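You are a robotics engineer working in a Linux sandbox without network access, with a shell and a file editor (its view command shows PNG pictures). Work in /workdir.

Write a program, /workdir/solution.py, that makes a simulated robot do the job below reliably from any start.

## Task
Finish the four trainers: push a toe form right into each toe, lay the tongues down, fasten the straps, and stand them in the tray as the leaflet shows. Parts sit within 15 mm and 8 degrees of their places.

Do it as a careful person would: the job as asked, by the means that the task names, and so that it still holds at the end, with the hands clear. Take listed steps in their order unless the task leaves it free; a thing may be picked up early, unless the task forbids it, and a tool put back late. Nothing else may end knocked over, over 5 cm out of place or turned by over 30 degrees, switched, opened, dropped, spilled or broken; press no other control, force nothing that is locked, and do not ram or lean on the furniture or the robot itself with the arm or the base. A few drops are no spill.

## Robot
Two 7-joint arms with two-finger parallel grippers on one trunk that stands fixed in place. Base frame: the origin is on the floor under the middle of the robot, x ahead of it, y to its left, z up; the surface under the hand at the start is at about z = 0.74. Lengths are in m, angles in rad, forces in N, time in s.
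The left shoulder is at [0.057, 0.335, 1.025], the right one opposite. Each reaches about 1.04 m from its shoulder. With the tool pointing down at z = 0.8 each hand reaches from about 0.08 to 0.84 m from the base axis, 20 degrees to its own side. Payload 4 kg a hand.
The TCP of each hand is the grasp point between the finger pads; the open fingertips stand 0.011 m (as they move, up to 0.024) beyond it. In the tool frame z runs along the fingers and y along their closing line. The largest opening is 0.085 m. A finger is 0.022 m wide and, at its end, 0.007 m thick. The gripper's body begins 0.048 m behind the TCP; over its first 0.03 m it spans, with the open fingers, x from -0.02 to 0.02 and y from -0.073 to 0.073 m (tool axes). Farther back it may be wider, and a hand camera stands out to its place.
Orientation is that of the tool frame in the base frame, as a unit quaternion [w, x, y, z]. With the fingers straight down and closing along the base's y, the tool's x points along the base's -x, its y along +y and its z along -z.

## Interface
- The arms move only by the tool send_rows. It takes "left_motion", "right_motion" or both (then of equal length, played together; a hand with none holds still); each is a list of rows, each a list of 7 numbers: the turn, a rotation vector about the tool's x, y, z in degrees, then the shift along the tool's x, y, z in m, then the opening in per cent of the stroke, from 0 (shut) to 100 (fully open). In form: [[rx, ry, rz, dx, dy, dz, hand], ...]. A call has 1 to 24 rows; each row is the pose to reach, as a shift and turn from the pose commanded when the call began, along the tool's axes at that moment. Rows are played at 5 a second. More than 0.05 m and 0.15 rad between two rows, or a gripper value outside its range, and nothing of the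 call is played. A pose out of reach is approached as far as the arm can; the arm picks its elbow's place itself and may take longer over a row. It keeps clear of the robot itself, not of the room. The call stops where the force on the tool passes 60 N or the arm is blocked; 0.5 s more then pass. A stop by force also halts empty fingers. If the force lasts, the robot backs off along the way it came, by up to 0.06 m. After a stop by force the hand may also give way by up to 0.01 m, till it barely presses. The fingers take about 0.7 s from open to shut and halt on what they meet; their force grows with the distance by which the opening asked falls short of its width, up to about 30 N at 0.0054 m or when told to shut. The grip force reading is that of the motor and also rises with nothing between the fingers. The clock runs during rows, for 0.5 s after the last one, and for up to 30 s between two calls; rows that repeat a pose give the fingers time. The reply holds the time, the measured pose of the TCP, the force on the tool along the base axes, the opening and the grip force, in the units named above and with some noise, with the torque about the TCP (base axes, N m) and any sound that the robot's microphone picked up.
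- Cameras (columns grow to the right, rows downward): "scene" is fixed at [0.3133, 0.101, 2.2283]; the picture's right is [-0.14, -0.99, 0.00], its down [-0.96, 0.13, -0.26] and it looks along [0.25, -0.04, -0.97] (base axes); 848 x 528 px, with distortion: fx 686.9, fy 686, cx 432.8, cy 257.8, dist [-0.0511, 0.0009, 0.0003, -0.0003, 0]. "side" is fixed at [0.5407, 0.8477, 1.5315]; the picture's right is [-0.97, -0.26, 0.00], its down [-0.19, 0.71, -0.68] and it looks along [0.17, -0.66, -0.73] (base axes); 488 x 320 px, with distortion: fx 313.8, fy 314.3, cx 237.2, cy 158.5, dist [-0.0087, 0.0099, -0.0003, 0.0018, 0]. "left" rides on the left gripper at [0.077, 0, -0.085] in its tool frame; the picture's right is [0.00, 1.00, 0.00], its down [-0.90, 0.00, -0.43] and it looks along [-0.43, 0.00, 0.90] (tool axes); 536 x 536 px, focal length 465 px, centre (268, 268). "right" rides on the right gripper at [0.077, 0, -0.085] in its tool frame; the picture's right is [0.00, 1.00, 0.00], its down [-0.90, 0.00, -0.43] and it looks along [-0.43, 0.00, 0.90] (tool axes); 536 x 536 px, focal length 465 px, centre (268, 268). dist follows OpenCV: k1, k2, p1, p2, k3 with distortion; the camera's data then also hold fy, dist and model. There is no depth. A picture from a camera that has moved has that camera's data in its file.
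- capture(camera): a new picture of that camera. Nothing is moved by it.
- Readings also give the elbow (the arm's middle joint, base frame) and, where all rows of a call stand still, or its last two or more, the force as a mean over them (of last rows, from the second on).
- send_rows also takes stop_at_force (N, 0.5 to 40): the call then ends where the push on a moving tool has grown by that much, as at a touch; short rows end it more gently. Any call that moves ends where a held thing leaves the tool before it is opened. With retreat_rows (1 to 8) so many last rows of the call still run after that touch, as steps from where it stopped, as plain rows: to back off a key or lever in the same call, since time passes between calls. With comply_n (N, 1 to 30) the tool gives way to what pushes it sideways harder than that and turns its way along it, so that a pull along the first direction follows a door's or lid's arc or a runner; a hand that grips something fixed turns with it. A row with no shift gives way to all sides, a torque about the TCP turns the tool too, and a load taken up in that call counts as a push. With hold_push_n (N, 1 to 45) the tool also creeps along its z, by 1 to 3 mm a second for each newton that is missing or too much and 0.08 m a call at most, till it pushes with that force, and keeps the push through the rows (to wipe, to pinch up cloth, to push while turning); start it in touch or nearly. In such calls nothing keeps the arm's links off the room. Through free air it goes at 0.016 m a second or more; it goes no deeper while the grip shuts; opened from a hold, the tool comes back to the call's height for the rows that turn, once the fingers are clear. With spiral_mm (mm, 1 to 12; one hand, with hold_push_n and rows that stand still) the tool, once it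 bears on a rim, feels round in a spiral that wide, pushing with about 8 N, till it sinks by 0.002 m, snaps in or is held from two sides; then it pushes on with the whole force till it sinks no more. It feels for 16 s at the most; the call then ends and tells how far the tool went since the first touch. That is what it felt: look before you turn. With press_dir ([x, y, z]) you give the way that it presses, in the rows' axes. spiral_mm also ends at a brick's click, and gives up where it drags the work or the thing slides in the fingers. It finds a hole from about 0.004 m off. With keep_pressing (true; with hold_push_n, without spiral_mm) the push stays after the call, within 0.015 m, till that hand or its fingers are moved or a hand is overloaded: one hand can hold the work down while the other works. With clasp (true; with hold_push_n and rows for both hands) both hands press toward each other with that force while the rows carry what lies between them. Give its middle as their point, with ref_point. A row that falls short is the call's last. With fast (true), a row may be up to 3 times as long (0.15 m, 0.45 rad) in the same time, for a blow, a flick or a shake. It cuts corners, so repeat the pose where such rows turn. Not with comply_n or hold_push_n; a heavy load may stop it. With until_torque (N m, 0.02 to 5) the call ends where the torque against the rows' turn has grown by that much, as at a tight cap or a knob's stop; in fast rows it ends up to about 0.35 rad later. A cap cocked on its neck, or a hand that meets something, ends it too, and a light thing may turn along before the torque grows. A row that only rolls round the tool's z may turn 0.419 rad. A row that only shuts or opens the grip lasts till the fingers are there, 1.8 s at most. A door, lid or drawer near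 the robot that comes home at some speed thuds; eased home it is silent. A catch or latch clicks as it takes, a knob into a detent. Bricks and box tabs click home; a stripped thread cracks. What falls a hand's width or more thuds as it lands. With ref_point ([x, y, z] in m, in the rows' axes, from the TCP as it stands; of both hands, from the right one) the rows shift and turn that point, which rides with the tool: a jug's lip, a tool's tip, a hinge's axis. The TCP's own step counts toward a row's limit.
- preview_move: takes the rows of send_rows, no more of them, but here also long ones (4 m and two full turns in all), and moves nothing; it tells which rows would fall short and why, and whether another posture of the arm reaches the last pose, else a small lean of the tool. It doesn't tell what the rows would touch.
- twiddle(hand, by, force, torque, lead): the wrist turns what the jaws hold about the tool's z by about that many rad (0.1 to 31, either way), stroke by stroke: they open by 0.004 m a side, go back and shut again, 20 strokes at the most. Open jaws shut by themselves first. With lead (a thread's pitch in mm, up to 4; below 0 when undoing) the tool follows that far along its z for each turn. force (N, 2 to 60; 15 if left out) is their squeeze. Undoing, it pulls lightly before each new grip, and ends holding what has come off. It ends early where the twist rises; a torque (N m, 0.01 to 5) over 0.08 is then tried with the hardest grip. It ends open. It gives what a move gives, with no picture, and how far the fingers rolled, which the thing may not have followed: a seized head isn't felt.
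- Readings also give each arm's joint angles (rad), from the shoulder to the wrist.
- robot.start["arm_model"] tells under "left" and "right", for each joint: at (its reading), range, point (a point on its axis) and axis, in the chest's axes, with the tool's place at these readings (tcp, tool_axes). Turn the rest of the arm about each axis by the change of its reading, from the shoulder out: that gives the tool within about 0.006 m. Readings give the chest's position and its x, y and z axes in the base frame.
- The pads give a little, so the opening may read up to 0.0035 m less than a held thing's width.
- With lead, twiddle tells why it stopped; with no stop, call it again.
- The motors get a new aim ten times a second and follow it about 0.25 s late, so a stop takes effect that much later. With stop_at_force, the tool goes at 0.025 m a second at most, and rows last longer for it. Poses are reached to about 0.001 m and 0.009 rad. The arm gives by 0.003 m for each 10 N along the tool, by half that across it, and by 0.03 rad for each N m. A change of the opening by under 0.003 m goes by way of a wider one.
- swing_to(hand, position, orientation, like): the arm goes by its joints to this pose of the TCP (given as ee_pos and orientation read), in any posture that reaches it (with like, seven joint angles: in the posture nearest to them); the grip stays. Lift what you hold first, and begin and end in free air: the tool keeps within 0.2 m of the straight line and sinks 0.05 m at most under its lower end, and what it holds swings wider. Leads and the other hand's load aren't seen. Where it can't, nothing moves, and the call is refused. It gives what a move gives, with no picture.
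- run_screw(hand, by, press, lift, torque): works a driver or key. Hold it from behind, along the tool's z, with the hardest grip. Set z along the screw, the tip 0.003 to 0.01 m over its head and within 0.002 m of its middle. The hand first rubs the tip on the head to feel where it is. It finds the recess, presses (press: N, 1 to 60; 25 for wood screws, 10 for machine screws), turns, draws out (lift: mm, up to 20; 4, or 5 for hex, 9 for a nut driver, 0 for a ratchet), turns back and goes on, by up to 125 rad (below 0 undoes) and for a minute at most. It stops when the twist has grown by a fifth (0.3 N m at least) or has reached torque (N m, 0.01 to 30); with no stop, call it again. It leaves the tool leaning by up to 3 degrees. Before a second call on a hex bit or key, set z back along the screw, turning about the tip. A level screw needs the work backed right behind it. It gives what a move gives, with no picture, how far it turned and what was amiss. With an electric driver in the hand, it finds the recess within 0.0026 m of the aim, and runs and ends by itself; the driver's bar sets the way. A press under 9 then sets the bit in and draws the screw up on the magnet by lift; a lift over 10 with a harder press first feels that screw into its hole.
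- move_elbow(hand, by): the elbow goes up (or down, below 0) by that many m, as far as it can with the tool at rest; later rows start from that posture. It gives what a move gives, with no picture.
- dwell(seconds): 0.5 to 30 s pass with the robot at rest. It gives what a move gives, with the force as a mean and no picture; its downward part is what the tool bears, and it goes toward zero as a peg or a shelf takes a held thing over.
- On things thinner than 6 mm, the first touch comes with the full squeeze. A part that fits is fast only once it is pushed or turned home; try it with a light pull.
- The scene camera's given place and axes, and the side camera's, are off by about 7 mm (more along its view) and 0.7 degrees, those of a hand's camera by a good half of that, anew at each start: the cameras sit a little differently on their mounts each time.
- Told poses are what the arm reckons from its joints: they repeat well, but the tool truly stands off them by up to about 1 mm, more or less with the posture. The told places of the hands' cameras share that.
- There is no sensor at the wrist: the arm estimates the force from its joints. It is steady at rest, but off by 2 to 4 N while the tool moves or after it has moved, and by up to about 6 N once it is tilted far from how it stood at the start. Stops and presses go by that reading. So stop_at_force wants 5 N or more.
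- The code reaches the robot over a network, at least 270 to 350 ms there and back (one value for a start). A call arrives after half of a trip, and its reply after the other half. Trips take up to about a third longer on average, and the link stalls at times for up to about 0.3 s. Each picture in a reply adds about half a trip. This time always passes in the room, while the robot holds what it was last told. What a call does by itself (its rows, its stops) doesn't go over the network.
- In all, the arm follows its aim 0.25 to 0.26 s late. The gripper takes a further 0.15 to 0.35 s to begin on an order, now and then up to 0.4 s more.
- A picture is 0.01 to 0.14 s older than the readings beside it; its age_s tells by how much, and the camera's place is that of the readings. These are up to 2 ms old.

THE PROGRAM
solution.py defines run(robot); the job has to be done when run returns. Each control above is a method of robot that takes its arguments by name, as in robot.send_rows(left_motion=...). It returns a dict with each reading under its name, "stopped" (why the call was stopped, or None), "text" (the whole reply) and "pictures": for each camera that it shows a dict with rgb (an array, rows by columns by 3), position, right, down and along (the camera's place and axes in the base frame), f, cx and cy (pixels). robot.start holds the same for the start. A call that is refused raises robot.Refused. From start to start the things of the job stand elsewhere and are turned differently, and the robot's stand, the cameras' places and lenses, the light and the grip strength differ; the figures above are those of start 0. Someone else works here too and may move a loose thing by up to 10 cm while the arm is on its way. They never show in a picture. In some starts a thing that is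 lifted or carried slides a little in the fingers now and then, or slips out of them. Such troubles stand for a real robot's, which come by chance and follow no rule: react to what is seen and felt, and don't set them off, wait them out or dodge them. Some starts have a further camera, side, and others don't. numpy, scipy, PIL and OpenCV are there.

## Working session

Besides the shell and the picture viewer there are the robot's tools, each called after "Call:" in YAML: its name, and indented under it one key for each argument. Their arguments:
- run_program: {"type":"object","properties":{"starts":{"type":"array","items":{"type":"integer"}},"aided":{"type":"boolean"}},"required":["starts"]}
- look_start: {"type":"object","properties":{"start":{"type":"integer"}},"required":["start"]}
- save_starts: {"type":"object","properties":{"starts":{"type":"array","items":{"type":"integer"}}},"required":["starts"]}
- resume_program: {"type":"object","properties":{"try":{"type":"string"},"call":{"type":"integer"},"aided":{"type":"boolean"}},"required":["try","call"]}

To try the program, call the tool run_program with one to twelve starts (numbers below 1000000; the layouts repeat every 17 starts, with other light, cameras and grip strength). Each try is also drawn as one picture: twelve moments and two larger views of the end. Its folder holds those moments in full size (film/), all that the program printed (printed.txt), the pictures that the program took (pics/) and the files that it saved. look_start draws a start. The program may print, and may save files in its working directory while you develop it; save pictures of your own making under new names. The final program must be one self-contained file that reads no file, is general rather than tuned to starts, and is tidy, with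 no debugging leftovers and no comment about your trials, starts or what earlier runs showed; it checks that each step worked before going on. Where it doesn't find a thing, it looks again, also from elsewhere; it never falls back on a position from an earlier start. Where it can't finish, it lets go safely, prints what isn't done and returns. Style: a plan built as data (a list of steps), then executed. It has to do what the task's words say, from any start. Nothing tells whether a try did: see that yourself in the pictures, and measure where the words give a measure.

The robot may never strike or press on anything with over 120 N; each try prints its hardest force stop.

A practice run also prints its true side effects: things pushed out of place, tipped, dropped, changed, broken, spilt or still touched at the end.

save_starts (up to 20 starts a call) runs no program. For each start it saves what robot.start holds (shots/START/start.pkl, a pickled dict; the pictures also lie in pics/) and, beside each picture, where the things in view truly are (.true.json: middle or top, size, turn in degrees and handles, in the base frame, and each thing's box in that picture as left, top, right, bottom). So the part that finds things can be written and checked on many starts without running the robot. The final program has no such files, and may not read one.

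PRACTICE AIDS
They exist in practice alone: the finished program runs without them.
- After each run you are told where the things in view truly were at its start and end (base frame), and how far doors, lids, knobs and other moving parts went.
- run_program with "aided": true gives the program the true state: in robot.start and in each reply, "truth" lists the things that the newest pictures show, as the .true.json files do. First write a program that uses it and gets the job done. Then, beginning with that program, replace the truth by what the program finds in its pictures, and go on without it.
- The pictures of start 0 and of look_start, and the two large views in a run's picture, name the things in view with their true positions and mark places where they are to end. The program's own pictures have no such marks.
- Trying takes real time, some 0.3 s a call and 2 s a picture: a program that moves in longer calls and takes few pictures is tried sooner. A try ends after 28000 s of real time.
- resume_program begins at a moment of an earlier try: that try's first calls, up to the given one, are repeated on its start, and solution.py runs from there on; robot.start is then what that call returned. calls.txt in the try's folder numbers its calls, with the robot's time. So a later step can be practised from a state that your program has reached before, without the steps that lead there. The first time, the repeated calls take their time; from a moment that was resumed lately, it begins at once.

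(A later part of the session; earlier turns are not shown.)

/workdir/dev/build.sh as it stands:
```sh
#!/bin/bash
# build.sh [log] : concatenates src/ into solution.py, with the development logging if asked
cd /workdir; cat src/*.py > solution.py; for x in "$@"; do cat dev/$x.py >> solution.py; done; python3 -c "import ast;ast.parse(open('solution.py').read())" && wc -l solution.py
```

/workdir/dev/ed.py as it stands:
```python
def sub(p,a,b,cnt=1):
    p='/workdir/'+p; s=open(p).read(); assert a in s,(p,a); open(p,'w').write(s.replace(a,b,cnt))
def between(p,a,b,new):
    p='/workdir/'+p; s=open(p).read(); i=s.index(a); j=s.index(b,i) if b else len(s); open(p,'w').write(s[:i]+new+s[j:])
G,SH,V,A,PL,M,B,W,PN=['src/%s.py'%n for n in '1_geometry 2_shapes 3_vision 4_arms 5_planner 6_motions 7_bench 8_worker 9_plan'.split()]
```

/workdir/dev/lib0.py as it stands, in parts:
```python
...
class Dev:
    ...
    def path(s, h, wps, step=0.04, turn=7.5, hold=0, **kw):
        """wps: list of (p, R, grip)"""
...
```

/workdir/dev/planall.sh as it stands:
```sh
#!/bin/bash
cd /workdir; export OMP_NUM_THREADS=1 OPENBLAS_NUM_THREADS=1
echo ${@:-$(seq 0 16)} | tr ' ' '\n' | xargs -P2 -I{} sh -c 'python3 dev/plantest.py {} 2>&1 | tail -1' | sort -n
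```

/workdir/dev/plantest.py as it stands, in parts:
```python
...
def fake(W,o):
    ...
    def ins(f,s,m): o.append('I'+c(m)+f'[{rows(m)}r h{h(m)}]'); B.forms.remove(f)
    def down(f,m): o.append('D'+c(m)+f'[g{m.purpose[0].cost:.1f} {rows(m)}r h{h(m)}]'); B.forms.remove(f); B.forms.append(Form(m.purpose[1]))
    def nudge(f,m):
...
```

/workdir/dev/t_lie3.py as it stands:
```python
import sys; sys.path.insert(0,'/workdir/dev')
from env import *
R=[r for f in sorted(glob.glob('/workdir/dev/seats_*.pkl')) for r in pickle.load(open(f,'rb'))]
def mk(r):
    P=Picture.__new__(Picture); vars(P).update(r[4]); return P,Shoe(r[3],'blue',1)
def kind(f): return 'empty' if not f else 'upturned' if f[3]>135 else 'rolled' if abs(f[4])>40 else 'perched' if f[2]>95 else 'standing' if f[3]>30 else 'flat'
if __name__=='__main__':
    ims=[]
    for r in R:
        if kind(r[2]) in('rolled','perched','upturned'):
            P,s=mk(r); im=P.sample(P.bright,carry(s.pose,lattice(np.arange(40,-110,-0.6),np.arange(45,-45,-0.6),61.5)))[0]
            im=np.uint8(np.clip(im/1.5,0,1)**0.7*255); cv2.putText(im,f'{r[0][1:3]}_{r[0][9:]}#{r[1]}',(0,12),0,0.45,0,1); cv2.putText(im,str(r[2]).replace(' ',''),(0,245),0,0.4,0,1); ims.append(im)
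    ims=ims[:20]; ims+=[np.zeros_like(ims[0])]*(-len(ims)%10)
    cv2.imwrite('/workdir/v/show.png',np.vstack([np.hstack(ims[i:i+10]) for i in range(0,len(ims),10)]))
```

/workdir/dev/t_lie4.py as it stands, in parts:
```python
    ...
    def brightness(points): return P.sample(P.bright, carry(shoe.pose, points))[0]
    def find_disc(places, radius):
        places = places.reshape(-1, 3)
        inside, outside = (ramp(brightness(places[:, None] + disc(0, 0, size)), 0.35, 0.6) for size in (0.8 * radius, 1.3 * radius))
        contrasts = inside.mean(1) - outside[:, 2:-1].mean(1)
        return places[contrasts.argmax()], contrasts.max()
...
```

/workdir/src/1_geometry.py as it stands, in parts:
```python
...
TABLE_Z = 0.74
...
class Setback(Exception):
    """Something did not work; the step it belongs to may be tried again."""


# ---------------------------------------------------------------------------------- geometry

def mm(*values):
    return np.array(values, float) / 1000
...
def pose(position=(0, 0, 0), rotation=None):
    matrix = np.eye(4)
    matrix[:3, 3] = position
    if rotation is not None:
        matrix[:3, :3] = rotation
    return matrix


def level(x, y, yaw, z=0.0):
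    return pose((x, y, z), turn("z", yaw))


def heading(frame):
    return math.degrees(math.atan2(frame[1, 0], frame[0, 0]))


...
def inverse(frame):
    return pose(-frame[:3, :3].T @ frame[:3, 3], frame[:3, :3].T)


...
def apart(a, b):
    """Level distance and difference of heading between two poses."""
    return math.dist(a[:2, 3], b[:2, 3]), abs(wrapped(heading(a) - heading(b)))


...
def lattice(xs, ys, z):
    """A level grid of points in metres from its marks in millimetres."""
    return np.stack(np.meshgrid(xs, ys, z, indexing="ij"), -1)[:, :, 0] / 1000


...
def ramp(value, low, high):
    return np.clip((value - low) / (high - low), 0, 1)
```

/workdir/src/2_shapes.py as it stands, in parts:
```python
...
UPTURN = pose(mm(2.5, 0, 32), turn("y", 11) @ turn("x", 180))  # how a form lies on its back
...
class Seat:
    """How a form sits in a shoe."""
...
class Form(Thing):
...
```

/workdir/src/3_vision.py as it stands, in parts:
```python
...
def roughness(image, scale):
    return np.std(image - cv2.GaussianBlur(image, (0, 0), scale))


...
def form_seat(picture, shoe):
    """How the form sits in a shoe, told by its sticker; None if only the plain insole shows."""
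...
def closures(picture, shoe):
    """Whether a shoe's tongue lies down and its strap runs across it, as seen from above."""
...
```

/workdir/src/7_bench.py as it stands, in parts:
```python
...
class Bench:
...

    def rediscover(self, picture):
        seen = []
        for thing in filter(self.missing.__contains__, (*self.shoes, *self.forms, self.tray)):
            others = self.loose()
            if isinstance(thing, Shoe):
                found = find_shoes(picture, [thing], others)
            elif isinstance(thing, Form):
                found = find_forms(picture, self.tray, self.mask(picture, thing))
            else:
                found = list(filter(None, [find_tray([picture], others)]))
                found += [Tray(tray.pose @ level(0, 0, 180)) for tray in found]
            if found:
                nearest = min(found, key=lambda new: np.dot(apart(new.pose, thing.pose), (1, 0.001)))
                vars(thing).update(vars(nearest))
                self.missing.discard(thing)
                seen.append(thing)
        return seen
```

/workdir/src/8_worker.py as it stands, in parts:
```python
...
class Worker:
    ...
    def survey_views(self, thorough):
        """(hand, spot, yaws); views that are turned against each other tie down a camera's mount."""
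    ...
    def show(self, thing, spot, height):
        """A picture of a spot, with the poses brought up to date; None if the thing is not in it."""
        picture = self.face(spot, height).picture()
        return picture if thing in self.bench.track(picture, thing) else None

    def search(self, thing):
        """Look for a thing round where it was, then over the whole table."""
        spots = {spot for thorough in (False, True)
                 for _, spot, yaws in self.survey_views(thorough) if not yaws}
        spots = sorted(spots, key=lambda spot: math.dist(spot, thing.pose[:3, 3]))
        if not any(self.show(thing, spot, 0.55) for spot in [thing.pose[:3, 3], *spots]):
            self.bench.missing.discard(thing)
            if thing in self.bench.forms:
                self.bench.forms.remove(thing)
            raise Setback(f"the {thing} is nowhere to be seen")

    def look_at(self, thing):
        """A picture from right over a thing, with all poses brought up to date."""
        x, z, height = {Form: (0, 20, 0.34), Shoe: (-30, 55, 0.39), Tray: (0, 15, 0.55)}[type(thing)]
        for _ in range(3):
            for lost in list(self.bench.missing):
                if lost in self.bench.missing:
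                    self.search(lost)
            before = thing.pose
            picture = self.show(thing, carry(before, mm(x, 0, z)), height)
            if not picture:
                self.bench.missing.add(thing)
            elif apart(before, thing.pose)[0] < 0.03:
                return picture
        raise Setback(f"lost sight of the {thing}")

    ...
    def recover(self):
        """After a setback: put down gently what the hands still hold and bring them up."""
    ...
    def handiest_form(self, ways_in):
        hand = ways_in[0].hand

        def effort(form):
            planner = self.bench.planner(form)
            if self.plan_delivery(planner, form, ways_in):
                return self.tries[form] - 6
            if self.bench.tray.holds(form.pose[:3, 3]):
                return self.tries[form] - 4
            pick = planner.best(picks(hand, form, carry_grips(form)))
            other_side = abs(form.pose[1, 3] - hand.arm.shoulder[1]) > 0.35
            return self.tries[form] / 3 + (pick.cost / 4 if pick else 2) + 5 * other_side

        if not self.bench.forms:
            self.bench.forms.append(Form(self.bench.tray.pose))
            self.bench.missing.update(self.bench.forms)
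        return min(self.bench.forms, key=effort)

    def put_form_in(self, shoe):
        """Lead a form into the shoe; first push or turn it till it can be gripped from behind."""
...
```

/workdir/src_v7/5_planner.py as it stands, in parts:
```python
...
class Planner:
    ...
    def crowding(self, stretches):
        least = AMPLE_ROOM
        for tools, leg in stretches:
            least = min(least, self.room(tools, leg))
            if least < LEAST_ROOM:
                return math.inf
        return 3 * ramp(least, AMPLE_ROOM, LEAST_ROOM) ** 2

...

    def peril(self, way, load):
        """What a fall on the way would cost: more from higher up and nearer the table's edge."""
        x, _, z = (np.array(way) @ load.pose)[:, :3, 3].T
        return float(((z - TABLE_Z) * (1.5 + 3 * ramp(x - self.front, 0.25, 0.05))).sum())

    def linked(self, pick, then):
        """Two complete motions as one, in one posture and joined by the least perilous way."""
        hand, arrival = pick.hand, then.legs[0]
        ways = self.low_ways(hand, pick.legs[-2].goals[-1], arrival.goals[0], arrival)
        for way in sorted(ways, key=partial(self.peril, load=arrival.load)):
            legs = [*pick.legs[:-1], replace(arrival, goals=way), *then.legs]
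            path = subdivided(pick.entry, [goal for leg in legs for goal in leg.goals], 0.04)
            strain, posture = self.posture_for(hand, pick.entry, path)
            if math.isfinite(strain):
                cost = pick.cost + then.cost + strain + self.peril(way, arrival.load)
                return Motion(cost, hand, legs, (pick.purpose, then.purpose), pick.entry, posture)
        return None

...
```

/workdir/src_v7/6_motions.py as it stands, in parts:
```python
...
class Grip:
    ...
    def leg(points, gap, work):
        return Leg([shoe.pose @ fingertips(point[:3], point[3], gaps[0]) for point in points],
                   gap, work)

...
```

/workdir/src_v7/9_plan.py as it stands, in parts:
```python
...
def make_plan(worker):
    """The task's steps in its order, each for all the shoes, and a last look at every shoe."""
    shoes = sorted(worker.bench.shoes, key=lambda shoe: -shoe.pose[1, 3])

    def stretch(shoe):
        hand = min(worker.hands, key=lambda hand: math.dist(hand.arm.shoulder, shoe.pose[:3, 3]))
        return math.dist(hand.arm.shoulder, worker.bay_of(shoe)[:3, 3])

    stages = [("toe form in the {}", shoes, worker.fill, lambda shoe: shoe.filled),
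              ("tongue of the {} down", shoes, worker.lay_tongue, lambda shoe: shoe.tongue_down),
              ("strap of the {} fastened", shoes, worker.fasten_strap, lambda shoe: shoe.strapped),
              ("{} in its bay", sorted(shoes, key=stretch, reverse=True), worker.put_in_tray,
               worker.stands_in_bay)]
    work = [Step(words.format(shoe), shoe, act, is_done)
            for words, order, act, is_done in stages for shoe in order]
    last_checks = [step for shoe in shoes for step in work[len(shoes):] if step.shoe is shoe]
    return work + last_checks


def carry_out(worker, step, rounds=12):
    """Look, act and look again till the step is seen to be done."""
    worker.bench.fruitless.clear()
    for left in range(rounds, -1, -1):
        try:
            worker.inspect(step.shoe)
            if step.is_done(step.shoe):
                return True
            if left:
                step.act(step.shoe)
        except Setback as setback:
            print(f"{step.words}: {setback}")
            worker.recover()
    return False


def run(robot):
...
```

```bash
cd /workdir && python3 - <<'E'
import sys; sys.path.insert(0,'dev')
from ed import *
between(V,"    sticker, contrast = find_disc(lattice(range(-52, 25)","def closures(",'''    if roughness(brightness(lattice(range(-30, 12), range(-9, 10), 50)), 4) < 0.023:
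        return None
    sticker, contrast = find_disc(lattice(range(-52, 25), range(-16, 17), 61.5), 8)
    x, y, _ = 1000 * sticker
    if find_disc(lattice(range(-67, -53), range(-6, 7), 24), 9.8)[1] < 0.8:  # the heel's label is hidden
        return Seat(19 - x, y) if contrast > 0.55 and x < -20 else Seat(lie="rolled")
    along = brightness(sticker + lattice(range(-9, 10), range(-5, 6), 0)).max(1)
    foreshortened = x < 8 and (along > 0.6 * along.max()).sum() < 10
    if contrast > (0.48 if x > 12 else 0.55) and not foreshortened:
        return Seat(19 - x, y)
    return Seat(lie="perched" if x < -22 else "standing")


''')
E
cat > dev/t_lie5.py <<'E'
from t_lie3 import *
C=Counter()
for r in R:
    s=form_seat(*mk(r)); k=kind(r[2]); g=s.lie if s else 'empty'; C[k,g]+=1
    if k!=g or k=='flat' and abs(50-r[2][0]-s.shortfall)>6: print(r[0],r[1],r[2],s)
print(C)
E
cd dev && python3 t_lie5.py; rm t_inspect.py; cd ..; python3 - <<'E'
import sys; sys.path.insert(0,'dev')
from ed import *
sub('dev/plantest.py',"B.forms.append(Form(m.purpose[1]))","P=m.legs[5].goals[-1]@inverse(m.purpose[0].tool); B.forms.append(Form(level(*P[:2,3],heading(P@UPTURN if P[2,2]<0.5 else P),0.745),f.upturned and P[2,2]>0.5))")
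E
time dev/planall.sh
```

```text
026_start102 235 (-8, 1, 57, 17, 0) Seat(shortfall=np.float64(49.0), skew=np.float64(3.0), lie='flat')
026_start102 244 (-3, 2, 55, 16, 0) Seat(shortfall=np.float64(43.0), skew=np.float64(4.0), lie='flat')
026_start102 349 (-6, -1, 56, 17, 0) Seat(shortfall=np.float64(48.0), skew=np.float64(-1.0), lie='flat')
026_start102 358 (4, -2, 53, 14, 1) Seat(shortfall=np.float64(39.0), skew=np.float64(-1.0), lie='flat')
026_start105 425 (-10, 2, 57, 18, 1) Seat(shortfall=np.float64(50.0), skew=np.float64(3.0), lie='flat')
026_start120 79 (-13, -1, 58, 19, 0) Seat(shortfall=np.float64(54.0), skew=np.float64(-2.0), lie='flat')
026_start120 88 (-12, -2, 58, 18, 0) Seat(shortfall=np.float64(50.0), skew=np.float64(-3.0), lie='flat')
026_start120 121 (-7, -2, 56, 17, -1) Seat(shortfall=np.float64(47.0), skew=np.float64(-3.0), lie='flat')
026_start120 275 (-11, 1, 58, 19, 0) Seat(shortfall=np.float64(51.0), skew=np.float64(1.0), lie='flat')
026_start120 315 (6, 3, 52, 13, 1) Seat(shortfall=np.float64(37.0), skew=np.float64(3.0), lie='flat')
026_start121 154 (-8, -2, 57, 18, 0) Seat(shortfall=np.float64(49.0), skew=np.float64(-1.0), lie='flat')
026_start121 163 (-7, -1, 56, 17, 0) Seat(shortfall=np.float64(47.0), skew=np.float64(-1.0), lie='flat')
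026_start121 368 (-9, -1, 57, 18, 0) Seat(shortfall=np.float64(51.0), skew=np.float64(-2.0), lie='flat')
026_start122 102 (-2, -1, 55, 15, 1) Seat(shortfall=np.float64(45.0), skew=np.float64(-3.0), lie='flat')
026_start122 171 (-4, 2, 55, 16, 1) Seat(shortfall=np.float64(45.0), skew=np.float64(3.0), lie='flat')
026_start122 243 (-3, -2, 55, 16, 0) Seat(shortfall=np.float64(44.0), skew=np.float64(-2.0), lie='flat')
026_start123 61 (-6, -2, 56, 17, 0) Seat(shortfall=np.float64(47.0), skew=np.float64(-3.0), lie='flat')
026_start124 396 (-8, 2, 57, 18, 0) Seat(shortfall=np.float64(50.0), skew=np.float64(2.0), lie='flat')
026_start126 63 (-12, -1, 58, 20, -1) Seat(shortfall=np.float64(52.0), skew=np.float64(0.0), lie='flat')
026_start127 227 (-1, 1, 54, 14, 1) Seat(shortfall=np.float64(44.0), skew=np.float64(0.0), lie='flat')
028_start102 71 (-5, -2, 56, 17, 0) Seat(shortfall=np.float64(47.0), skew=np.float64(-2.0), lie='flat')
028_start102 252 (-23, -9, 38, 152, -178) Seat(shortfall=inf, skew=0.0, lie='rolled')
028_start102 261 (-22, -9, 38, 152, -178) Seat(shortfall=inf, skew=0.0, lie='rolled')
028_start102 348 (-6, -1, 56, 17, 0) Seat(shortfall=np.float64(47.0), skew=np.float64(-2.0), lie='flat')
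028_start102 424 (-5, 1, 56, 17, 0) Seat(shortfall=np.float64(47.0), skew=np.float64(1.0), lie='flat')
028_start120 64 (-11, -1, 58, 19, 0) Seat(shortfall=np.float64(53.0), skew=np.float64(-3.0), lie='flat')
028_start120 176 (-11, 1, 58, 19, -1) Seat(shortfall=np.float64(51.0), skew=np.float64(1.0), lie='flat')
028_start120 224 (-13, -2, 58, 19, -1) Seat(shortfall=np.float64(54.0), skew=np.float64(-3.0), lie='flat')
028_start121 411 (-13, -1, 58, 20, 0) Seat(shortfall=np.float64(53.0), skew=np.float64(-2.0), lie='flat')
028_start123 178 (-3, 2, 55, 16, -1) Seat(shortfall=np.float64(44.0), skew=np.float64(3.0), lie='flat')
028_start123 255 (-7, -2, 56, 18, 0) Seat(shortfall=np.float64(48.0), skew=np.float64(-2.0), lie='flat')
028_start123 331 (-7, 0, 57, 18, -1) Seat(shortfall=np.float64(50.0), skew=np.float64(0.0), lie='flat')
028_start124 93 (-2, -2, 98, 76, -3) Seat(shortfall=inf, skew=0.0, lie='standing')
028_start124 105 (2, -1, 79, 93, -2) Seat(shortfall=inf, skew=0.0, lie='perched')
028_start124 422 (-5, 1, 56, 17, -1) Seat(shortfall=np.float64(47.0), skew=np.float64(2.0), lie='flat')
028_start125 123 (-1, -2, 54, 15, 0) Seat(shortfall=np.float64(43.0), skew=np.float64(-3.0), lie='flat')
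028_start125 463 (-8, -2, 56, 18, -1) Seat(shortfall=np.float64(49.0), skew=np.float64(-3.0), lie='flat')
028_start125 604 (-11, 2, 57, 19, 0) Seat(shortfall=np.float64(51.0), skew=np.float64(2.0), lie='flat')
028_start126 54 (-10, -2, 57, 18, 0) Seat(shortfall=np.float64(50.0), skew=np.float64(-4.0), lie='flat')
028_start126 158 (-4, 1, 55, 16, 0) Seat(shortfall=np.float64(46.0), skew=np.float64(2.0), lie='flat')
028_start126 205 (-11, -1, 58, 18, 1) Seat(shortfall=np.float64(53.0), skew=np.float64(0.0), lie='flat')
028_start127 86 (-11, -2, 57, 18, -2) Seat(shortfall=np.float64(52.0), skew=np.float64(-4.0), lie='flat')
028_start127 248 (-9, -1, 57, 18, 0) Seat(shortfall=np.float64(51.0), skew=np.float64(-3.0), lie='flat')
028_start127 376 (-8, 1, 57, 18, -1) Seat(shortfall=np.float64(51.0), skew=np.float64(-2.0), lie='flat')
031_start102 95 (-17, -1, 70, 35, 2) Seat(shortfall=np.float64(46.0), skew=np.float64(-1.0), lie='flat')
031_start102 152 (-9, 2, 57, 19, -1) Seat(shortfall=np.float64(50.0), skew=np.float64(2.0), lie='flat')
031_start102 285 (-5, -2, 56, 15, 0) Seat(shortfall=np.float64(48.0), skew=np.float64(-4.0), lie='flat')
031_start102 369 (-8, 1, 57, 17, -1) Seat(shortfall=np.float64(51.0), skew=np.float64(2.0), lie='flat')
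031_start124 50 (-6, -1, 56, 17, 1) Seat(shortfall=np.float64(48.0), skew=np.float64(-1.0), lie='flat')
031_start124 247 (-5, -2, 55, 17, 0) Seat(shortfall=np.float64(47.0), skew=np.float64(-2.0), lie='flat')
031_start124 333 (-9, 1, 57, 18, 0) Seat(shortfall=np.float64(52.0), skew=np.float64(3.0), lie='flat')
031_start125 114 (-6, -1, 56, 18, 0) Seat(shortfall=np.float64(48.0), skew=np.float64(-2.0), lie='flat')
031_start125 309 (-5, -2, 56, 17, 0) Seat(shortfall=np.float64(47.0), skew=np.float64(-1.0), lie='flat')
031_start125 455 (-13, 2, 58, 19, 1) Seat(shortfall=np.float64(54.0), skew=np.float64(2.0), lie='flat')
031_start128 298 (-11, -2, 57, 18, -1) Seat(shortfall=np.float64(52.0), skew=np.float64(-2.0), lie='flat')
031_start129 96 (-13, -1, 58, 20, 0) Seat(shortfall=np.float64(56.0), skew=np.float64(-4.0), lie='flat')
031_start129 191 (-12, 2, 58, 19, 0) Seat(shortfall=np.float64(54.0), skew=np.float64(2.0), lie='flat')
031_start129 269 (-13, -2, 58, 19, 0) Seat(shortfall=np.float64(54.0), skew=np.float64(-2.0), lie='flat')
031_start132 84 (-2, -2, 55, 16, -1) Seat(shortfall=np.float64(45.0), skew=np.float64(-2.0), lie='flat')
031_start132 173 (-6, 1, 56, 17, -1) Seat(shortfall=np.float64(49.0), skew=np.float64(0.0), lie='flat')
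031_start132 252 (-14, -2, 59, 20, 0) Seat(shortfall=np.float64(55.0), skew=np.float64(-1.0), lie='flat')
031_start133 67 (-14, -1, 59, 19, 0) Seat(shortfall=np.float64(55.0), skew=np.float64(-3.0), lie='flat')
031_start133 140 (-12, 1, 58, 19, 0) Seat(shortfall=np.float64(53.0), skew=np.float64(2.0), lie='flat')
031_start133 343 (-11, 2, 57, 18, 1) Seat(shortfall=np.float64(53.0), skew=np.float64(2.0), lie='flat')
031_start134 68 (-13, -2, 58, 20, -1) Seat(shortfall=np.float64(54.0), skew=np.float64(-2.0), lie='flat')
031_start134 145 (-10, 2, 57, 19, 2) Seat(shortfall=np.float64(51.0), skew=np.float64(2.0), lie='flat')
Counter({('flat', 'flat'): 221, ('empty', 'empty'): 102, ('standing', 'standing'): 38, ('rolled', 'rolled'): 9, ('upturned', 'rolled'): 2, ('perched', 'standing'): 1, ('standing', 'perched'): 1, ('standing', 'flat'): 1, ('perched', 'perched'): 1})
0 Il8.3[15r h185] | Dl12.4[g0.2 21r h57] Il6.8[17r h198] | Nr0.4(-15,-22,+5) Nr1.0(54,+39,+33) Dr21.7[g0.8 17r h57] Dl8.0[g0.0 20r h41] Ir6.0[18r h198] | Nr0.3(0,-29,+9) Dr8.1[g0.2 9r h57] Ir7.8[23r h198] | 27s
1 Ml1.5[73,40,h8] Dl12.9[g1.2 17r h73] Il6.6[21r h150] | Nl2.7(30,-26,-13) Dl8.1[g0.8 9r h57] Il7.8[16r h198] | Ir6.3[17r h203] | Nr0.6(-18,-17,+5) Nr0.8(0,+9,+29) Nr7.4(-15,+17,-15) Ir6.0[19r h203] | 20s
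2 Dl10.9[g0.4 20r h73] Il7.6[24r h198] | Nl1.0(-42,+34,-21) Dl18.6[g0.4 12r h57] Dl9.1[g0.0 20r h41] Il6.6[16r h196] | Ir5.5[18r h203] | Nr3.6(-31,+53,-24) Ir7.3[18r h203] | 17s
3 Dl22.3[g1.2 18r h57] Dl10.5[g0.0 28r h41] Il7.1[20r h173] | Nl0.5(30,-24,-17) Il5.6[17r h187] | Dr15.5[g1.2 21r h73] Ir7.6[16r h213] | Nr0.5(-18,-17,+6) Ir6.7[18r h185] | 14s
4 Dl14.6[g1.7 22r h89] Il6.7[21r h138] | Nl2.1(-30,+26,-13) Dl23.7[g2.6 12r h57] Dl9.5[g0.0 20r h41] Il7.7[16r h198] | Nr0.8(-30,-26,+14) Dr8.6[g0.4 15r h57] Ir6.7[16r h198] | Nr1.4(0,-15,+26) Dr25.1[g2.2 19r h57] Dr11.1[g0.4 20r h41] Ir8.1[21r h182] | 25s
5 Il6.2[18r h203] | Nl0.6(18,-17,-6) Nl0.4(0,-28,-10) Dl8.7[g0.9 11r h57] Il7.3[16r h198] | Nr0.4(-30,-26,+14) Dr7.9[g0.4 11r h57] Ir6.5[16r h198] | Nr0.7(0,-59,+38) Dr18.0[g2.0 20r h137] Ir7.3[21r h173] | 17s
6 Ml1.5[73,25,h8] Nl2.0(-42,+35,-21) Dl22.7[g1.2 18r h73] Dl10.9[g0.0 20r h41] Il9.7[21r h182] | Nl0.6(18,-17,-5) Nl0.5(0,-29,-9) Dl9.3[g1.2 9r h57] Il6.4[16r h198] | Ir9.2[15r h201] | Nr3.5(-54,-37,+35) Ir6.1[15r h203] | 17s
7 Il7.1[18r h203] | Nl2.9(-42,+35,-20) Dl20.8[g1.2 16r h57] Dl10.6[g0.0 22r h41] Il8.6[16r h213] | Ir7.4[15r h203] | Nr0.7(18,+13,+12) Dr22.0[g0.8 18r h57] Dl9.9[g0.0 20r h41] Ir8.0[17r h147] | 16s
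8 Dl20.4[g0.4 18r h57] Dl11.5[g0.0 26r h41] Il6.0[22r h138] | Nl1.9(46,-63,-23) Il6.4[17r h187] | Ir6.0[18r h203] | Nr1.3(-18,-17,+6) Nr6.8(0,-24,-66) Ir9.9[15r h185] | 11s
9 Dl17.7[g0.9 23r h73] Il6.5[24r h150] | Nl0.3(30,-27,-10) Il7.2[17r h201] | Nr0.4(54,+39,+33) Dr20.1[g0.8 11r h57] Dl7.7[g0.0 20r h41] Ir6.3[15r h196] | Nr0.7(42,+36,+18) Dr21.3[g0.4 18r h57] Dl10.3[g0.0 20r h41] Ir7.1[20r h166] | 23s
10 Ml2.1[73,25,h8] Dl21.7[g0.8 19r h73] Dl10.8[g0.0 26r h41] Il6.0[20r h138] | Nl0.6(30,-26,-13) Il11.0[15r h201] | Dr22.4[g0.8 18r h73] Dl9.8[g0.0 24r h41] Ir7.7[17r h198] | Nr0.6(-30,-27,+10) Ir9.0[17r h185] | 18s
11 Dl12.0[g2.0 12r h57] Il7.8[19r h182] | Nl0.7(42,-35,-20) Il5.9[17r h187] | Nr0.4(42,+29,+27) Dr19.7[g0.4 12r h57] Dl8.1[g0.0 20r h41] Ir6.6[16r h196] | Nr0.6(30,-27,-11) Ir5.9[18r h187] | 15s
12 Dl16.3[g0.4 24r h73] Il7.2[21r h166] | Nl0.5(30,-27,-11) Il6.9[17r h203] | Nr0.6(42,-33,-23) Ir6.2[15r h185] | Mr6.5[8,60,h0] Nr0.4(30,-28,-9) Dr11.0[g0.2 18r h73] Ir7.4[23r h196] | 17s
13 Dl21.1[g0.4 19r h73] Dl10.9[g0.0 28r h41] Il8.6[22r h182] | Nl2.7(-42,+35,-21) Dl21.4[g1.2 13r h57] Dl9.9[g0.0 20r h41] Il9.5[18r h213] | Dr21.6[g0.8 14r h57] Dl12.9[g0.2 24r h41] Ir7.9[21r h198] | Nr3.4(-22,-31,+28) Dr17.9[g1.8 20r h153] Ir9.1[21r h182] | 23s
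14 Dl16.7[g2.4 16r h57] Il7.5[22r h182] | Nl1.8(30,+9,+28) Dl21.8[g0.8 21r h89] Dl9.3[g0.0 24r h41] Il6.1[17r h198] | Nr0.4(-18,-16,+6) Ir5.9[16r h203] | Mr2.8[73,30,h8] Nr3.8(54,+46,+22) Dr21.4[g0.8 16r h57] Dl8.6[g0.0 20r h41] Ir7.5[22r h196] | 22s
15 Dl15.8[g0.9 24r h73] Il7.9[17r h143] | Dl21.2[g0.8 20r h57] Dr9.5[g0.0 20r h41] Il8.9[17r h229] | Ir5.3[15r h203] | Mr3.8[73,30,h8] Ir5.0[17r h187] | 16s
16 Dl21.4[g4.2 21r h137] Il7.8[22r h150] | Nl0.5(-42,+31,-25) Dl19.7[g0.8 11r h57] Dl9.7[g0.0 20r h41] Il7.8[18r h198] | Nr2.0(-30,-21,+20) Ir8.9[16r h202] | Nr7.5(-46,-6,+67) Dr22.0[g0.8 21r h57] Dl10.5[g0.0 24r h41] Ir9.5[24r h198] | 19s
real	2m46.532s
user	5m22.243s
sys	0m1.122s
```

```bash
cd /workdir && python3 dev/s.py 031 128 124 131 134 | cut -c1-900
```

```text
== 124 
  #27 I:br P LEFT#43 (-6,-1,56 t17 y1)s48/-1 U (14,-4,42 t2 y-7)s35/1 U (51,2,43 t1 y-3)s1/3 
  #72 I:bl N N D D P LEFT#143 (-1,2,54 t15 y0)s45/3 U (14,1,42 t2 y-2)s37/2 U (52,-1,43 t1 y-1)s1/-1 
  #173 I:gr N N [form moved] 
  #198 I:gr N D P (-5,-2,55 t17 y0)s47/-2 U (18,-2,42 t2 y-3)s32/-1 U (51,0,43 t1 y-1)s3/0 
  #269 I:gl N N P LEFT#302 ~ [right hand was stopped on its way] ?f 
  #310 I:gl P LEFT#325 (-9,1,57 t18 y0)s51/3 U (28,3,42 t1 y0)s24/3 U (50,0,43 t1 y0)s1/1 T...x4 St...x4 t St...x11 t ND Mgr Mbr t Mbl 
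  END 644 calls 1598.8 s; cpu 125
== 128 REF:swing_to it found no way there; nothing #23 REF:swing_to it found no way there; nothing #25 
  #30 I:br D D P ~ t (-8,-0,82 t63 y1)sUP/0 E t (-7,1,82 t62 y2)sUP/0 Tip (-12,-1,58 t19 y0)s56/-5 H t (-12,-2,58 t17 y-1)s55/-6 H (-10,-1,57 t17 y-1)s53/-5 U (26,-2,42 t1 y0)s24/-1 U (50,2,43 t1 y-2)s1/2 
  #149 I:bl N P ~ LEFT#178 (-11,-4,51 t19 y-1)s61/-9 H (20,2,42 t2 y-1)s31/3 U (51,-1,43 t1 y1)s2/-1 
  #207 I:gr N D D P ~ t (-8,-1,81 t60 y-1)sUP/0 E t (-10,-1,81 t59 y-2)sUP/0 Tip (-11,-2,57 t18 y-1)s52/-2 U (41,-1,43 t1 y14)s9/-8 S (50,-1,43 t1 y13)s1/-9 U (53,-2,43 t2 y13)s-1/-9 S = U (52,-1,43 t2 y13)s-1/-8 S = U (52,-2,43 t1 y11)s-1/-9 S = U (52,-1,43 t2 y11)s-2/-7 ND 
  #398 I:gl N D D P ~ t (-6,1,79 t53 y0)sUP/0 E (-23,7,51 t19 y2)s71/11 H t (-23,6,51 t19 y-1)s71/11 H (-22,6,51 t19 y-2)s70/13 U = H (20,3,42 t2 y9)s30/-2 U (50,-2,43 t1 y5)s1/-6 U (50,-2,43 t1 y4)s2/-3 T...x3 St...x3 t St...x8 Mgl [noway move green left]...x12 ND Mbr t Mbl t 
  END 819 calls 2190.9 s; cpu 174
== 131 REF:swing_to it found no way there; nothing #23 REF:swing_to it found no way there; nothing #25 
  #30 I:br D P LEFT#55 ~ [left hand was stopped on its way] ?f 
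  #62 I:br ?f ?f [lost sight of form] ?f 
  #76 I:br ?f ?f [lost sight of form] ?f 
  #90 I:br ?f ?f [lost sight of form] ?f 
  #104 I:br ?f ?f [lost sight of form] ?f 
  #118 I:br ?f ?f [lost sight of form] ?f 
  #132 I:br D [left hand nohold] ~ back ?f 
  #150 I:br ?f D [left hand nohold] ~ back ?f 
  #172 I:br D [left hand nohold] ~ back ?f 
  #190 I:br D [left hand nohold] ~ back ?f 
  #208 I:br D [form moved] 
  #218 I:br D [form moved] ND 
  #230 I:bl D [form moved] 
  #240 I:bl D [form moved] 
  #250 I:bl D [left hand nohold] ~ back [left hand nohold] [During handling of above exception, another exce] [too many setbacks] 
  END 263 calls 791.4 s; cpu 181
== 134 
  #29 I:br D P (-13,-2,58 t20 y-1)s54/-3 U (22,-2,42 t2 y-1)s28/-1 U (51,1,43 t1 y0)s2/0 
  #90 I:bl D D t P ~ (-10,2,57 t19 y2)s52/2 U (17,2,42 t2 y4)s32/0 U (51,-0,43 t1 y0)s2/1 
  #168 I:gr P ~ (-17,-7,51 t18 y-3)s67/-10 H (21,-4,42 t2 y-9)s29/0 U (51,4,43 t1 y-5)s1/6 U (51,3,43 t1 y-4)s2/4 Mgl 
  #235 I:gl D P LEFT#259 ~ [right hand was stopped on its way] ?f [form unseen] 
  #294 I:gl ?f [form unseen] 
  #332 I:gl ?f [form unseen] 
  #370 I:gl ?f [form unseen] 
  #408 I:gl ?f [form unseen] 
  #446 I:gl ?f [form unseen] 
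  #484 I:gl ?f [form unseen] 
  #522 I:gl ?f [form unseen] 
  #560 I:gl ?f [form unseen] 
  #598 I:gl ?f [form unseen] 
  #636 I:gl ?f [form unseen] ND (51,1,43 t1 y0)s1/0 T T t T St...x3 Mgr Mgr Mbl ~ t Mbr 
  END 849 calls 2180.2 s; cpu 220
```

```bash
cd /workdir && cp -r src src_v8 && python3 - <<'E'
import sys; sys.path.insert(0,'dev')
from ed import *
sub(G,'''    """Something did not work; the step it belongs to may be tried again."""
''','''    """Something did not work; the step it belongs to may be tried again."""


class DeadEnd(Setback):
    """Something that trying again will not change."""
''')
between(W,"    def search(self, thing):","    def look_at(",'''    def search(self, thing):
        """Look for a thing round where it was, then over the whole table."""
        spots = {spot for thorough in (False, True)
                 for _, spot, yaws in self.survey_views(thorough) if not yaws}
        for spot in [thing.pose[:3, 3], *sorted(spots, key=partial(math.dist, thing.pose[:3, 3]))]:
            with suppress(Setback):
                if self.show(thing, spot, 0.55):
                    return True
        self.bench.write_off(thing)
        return False

''')
sub(W,'''                if lost in self.bench.missing:
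                    self.search(lost)
''','''                if lost in self.bench.missing and not self.search(lost) and lost is thing:
                    raise Setback(f"the {thing} is nowhere to be seen")
''')
sub(B,'''    def rediscover(self, picture):''','''    def write_off(self, thing):
        """Stop looking for a thing; a form that is nowhere to be seen may be in any of the shoes."""
        self.missing.discard(thing)
        if thing in self.forms:
            self.forms.remove(thing)
            for shoe in self.shoes:
                shoe.seat = shoe.seat or Seat()

    def rediscover(self, picture):''')
sub(W,'''            self.bench.missing.update(self.bench.forms)
''','''            self.bench.missing.update(self.bench.forms)
            if not self.search(self.bench.forms[0]):
                raise DeadEnd("no toe form is left on the table")
''')
sub(PN,'''            worker.recover()
    return False''','''            worker.recover()
            if isinstance(setback, DeadEnd):
                break
    return False''')
sub(PN,'''    shoes = sorted(worker.bench.shoes, key=lambda shoe: -shoe.pose[1, 3])
''','''    shoes = sorted(worker.bench.shoes, key=lambda shoe: -apart(shoe.pose, worker.bench.tray.pose)[0])
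''')
sub(PL,'''    def peril(self, way, load):
        """What a fall on the way would cost: more from higher up and nearer the table's edge."""
        x, _, z = (np.array(way) @ load.pose)[:, :3, 3].T
        return float(((z - TABLE_Z) * (1.5 + 3 * ramp(x - self.front, 0.25, 0.05))).sum())
''','''    def peril(self, way, leg):
        """The cost of passing close by things, and of a fall: from high up, or by the table's edge."""
        x, _, z = (np.array(way) @ leg.load.pose)[:, :3, 3].T
        fall = ((z - TABLE_Z) * (1.5 + 3 * ramp(x - self.front, 0.25, 0.05))).sum()
        return float(fall + self.crowding([(way[len(way) // 4:], leg)]))
''')
sub(PL,"partial(self.peril, load=arrival.load)","partial(self.peril, leg=arrival)")
sub(PL,"self.peril(way, arrival.load)","self.peril(way, arrival)")
E
dev/build.sh log; dev/planall.sh 3 12
```

```text
2286 solution.py
3 Dl22.3[g1.2 18r h57] Dl10.5[g0.0 28r h41] Il7.1[20r h173] | Dr16.8[g1.2 21r h73] Ir9.1[23r h182] | Nl0.5(30,-24,-17) Il5.6[17r h187] | Nr0.5(-18,-17,+6) Ir7.1[17r h201] | 15s
12 Mr6.5[8,60,h0] Nr0.6(42,-33,-23) Ir6.3[16r h201] | Dl16.3[g0.4 24r h73] Il7.2[21r h166] | Nr0.4(30,-28,-9) Dr10.2[g0.2 19r h73] Ir6.5[19r h198] | Nl0.5(30,-27,-11) Il6.9[17r h203] | 18s
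```

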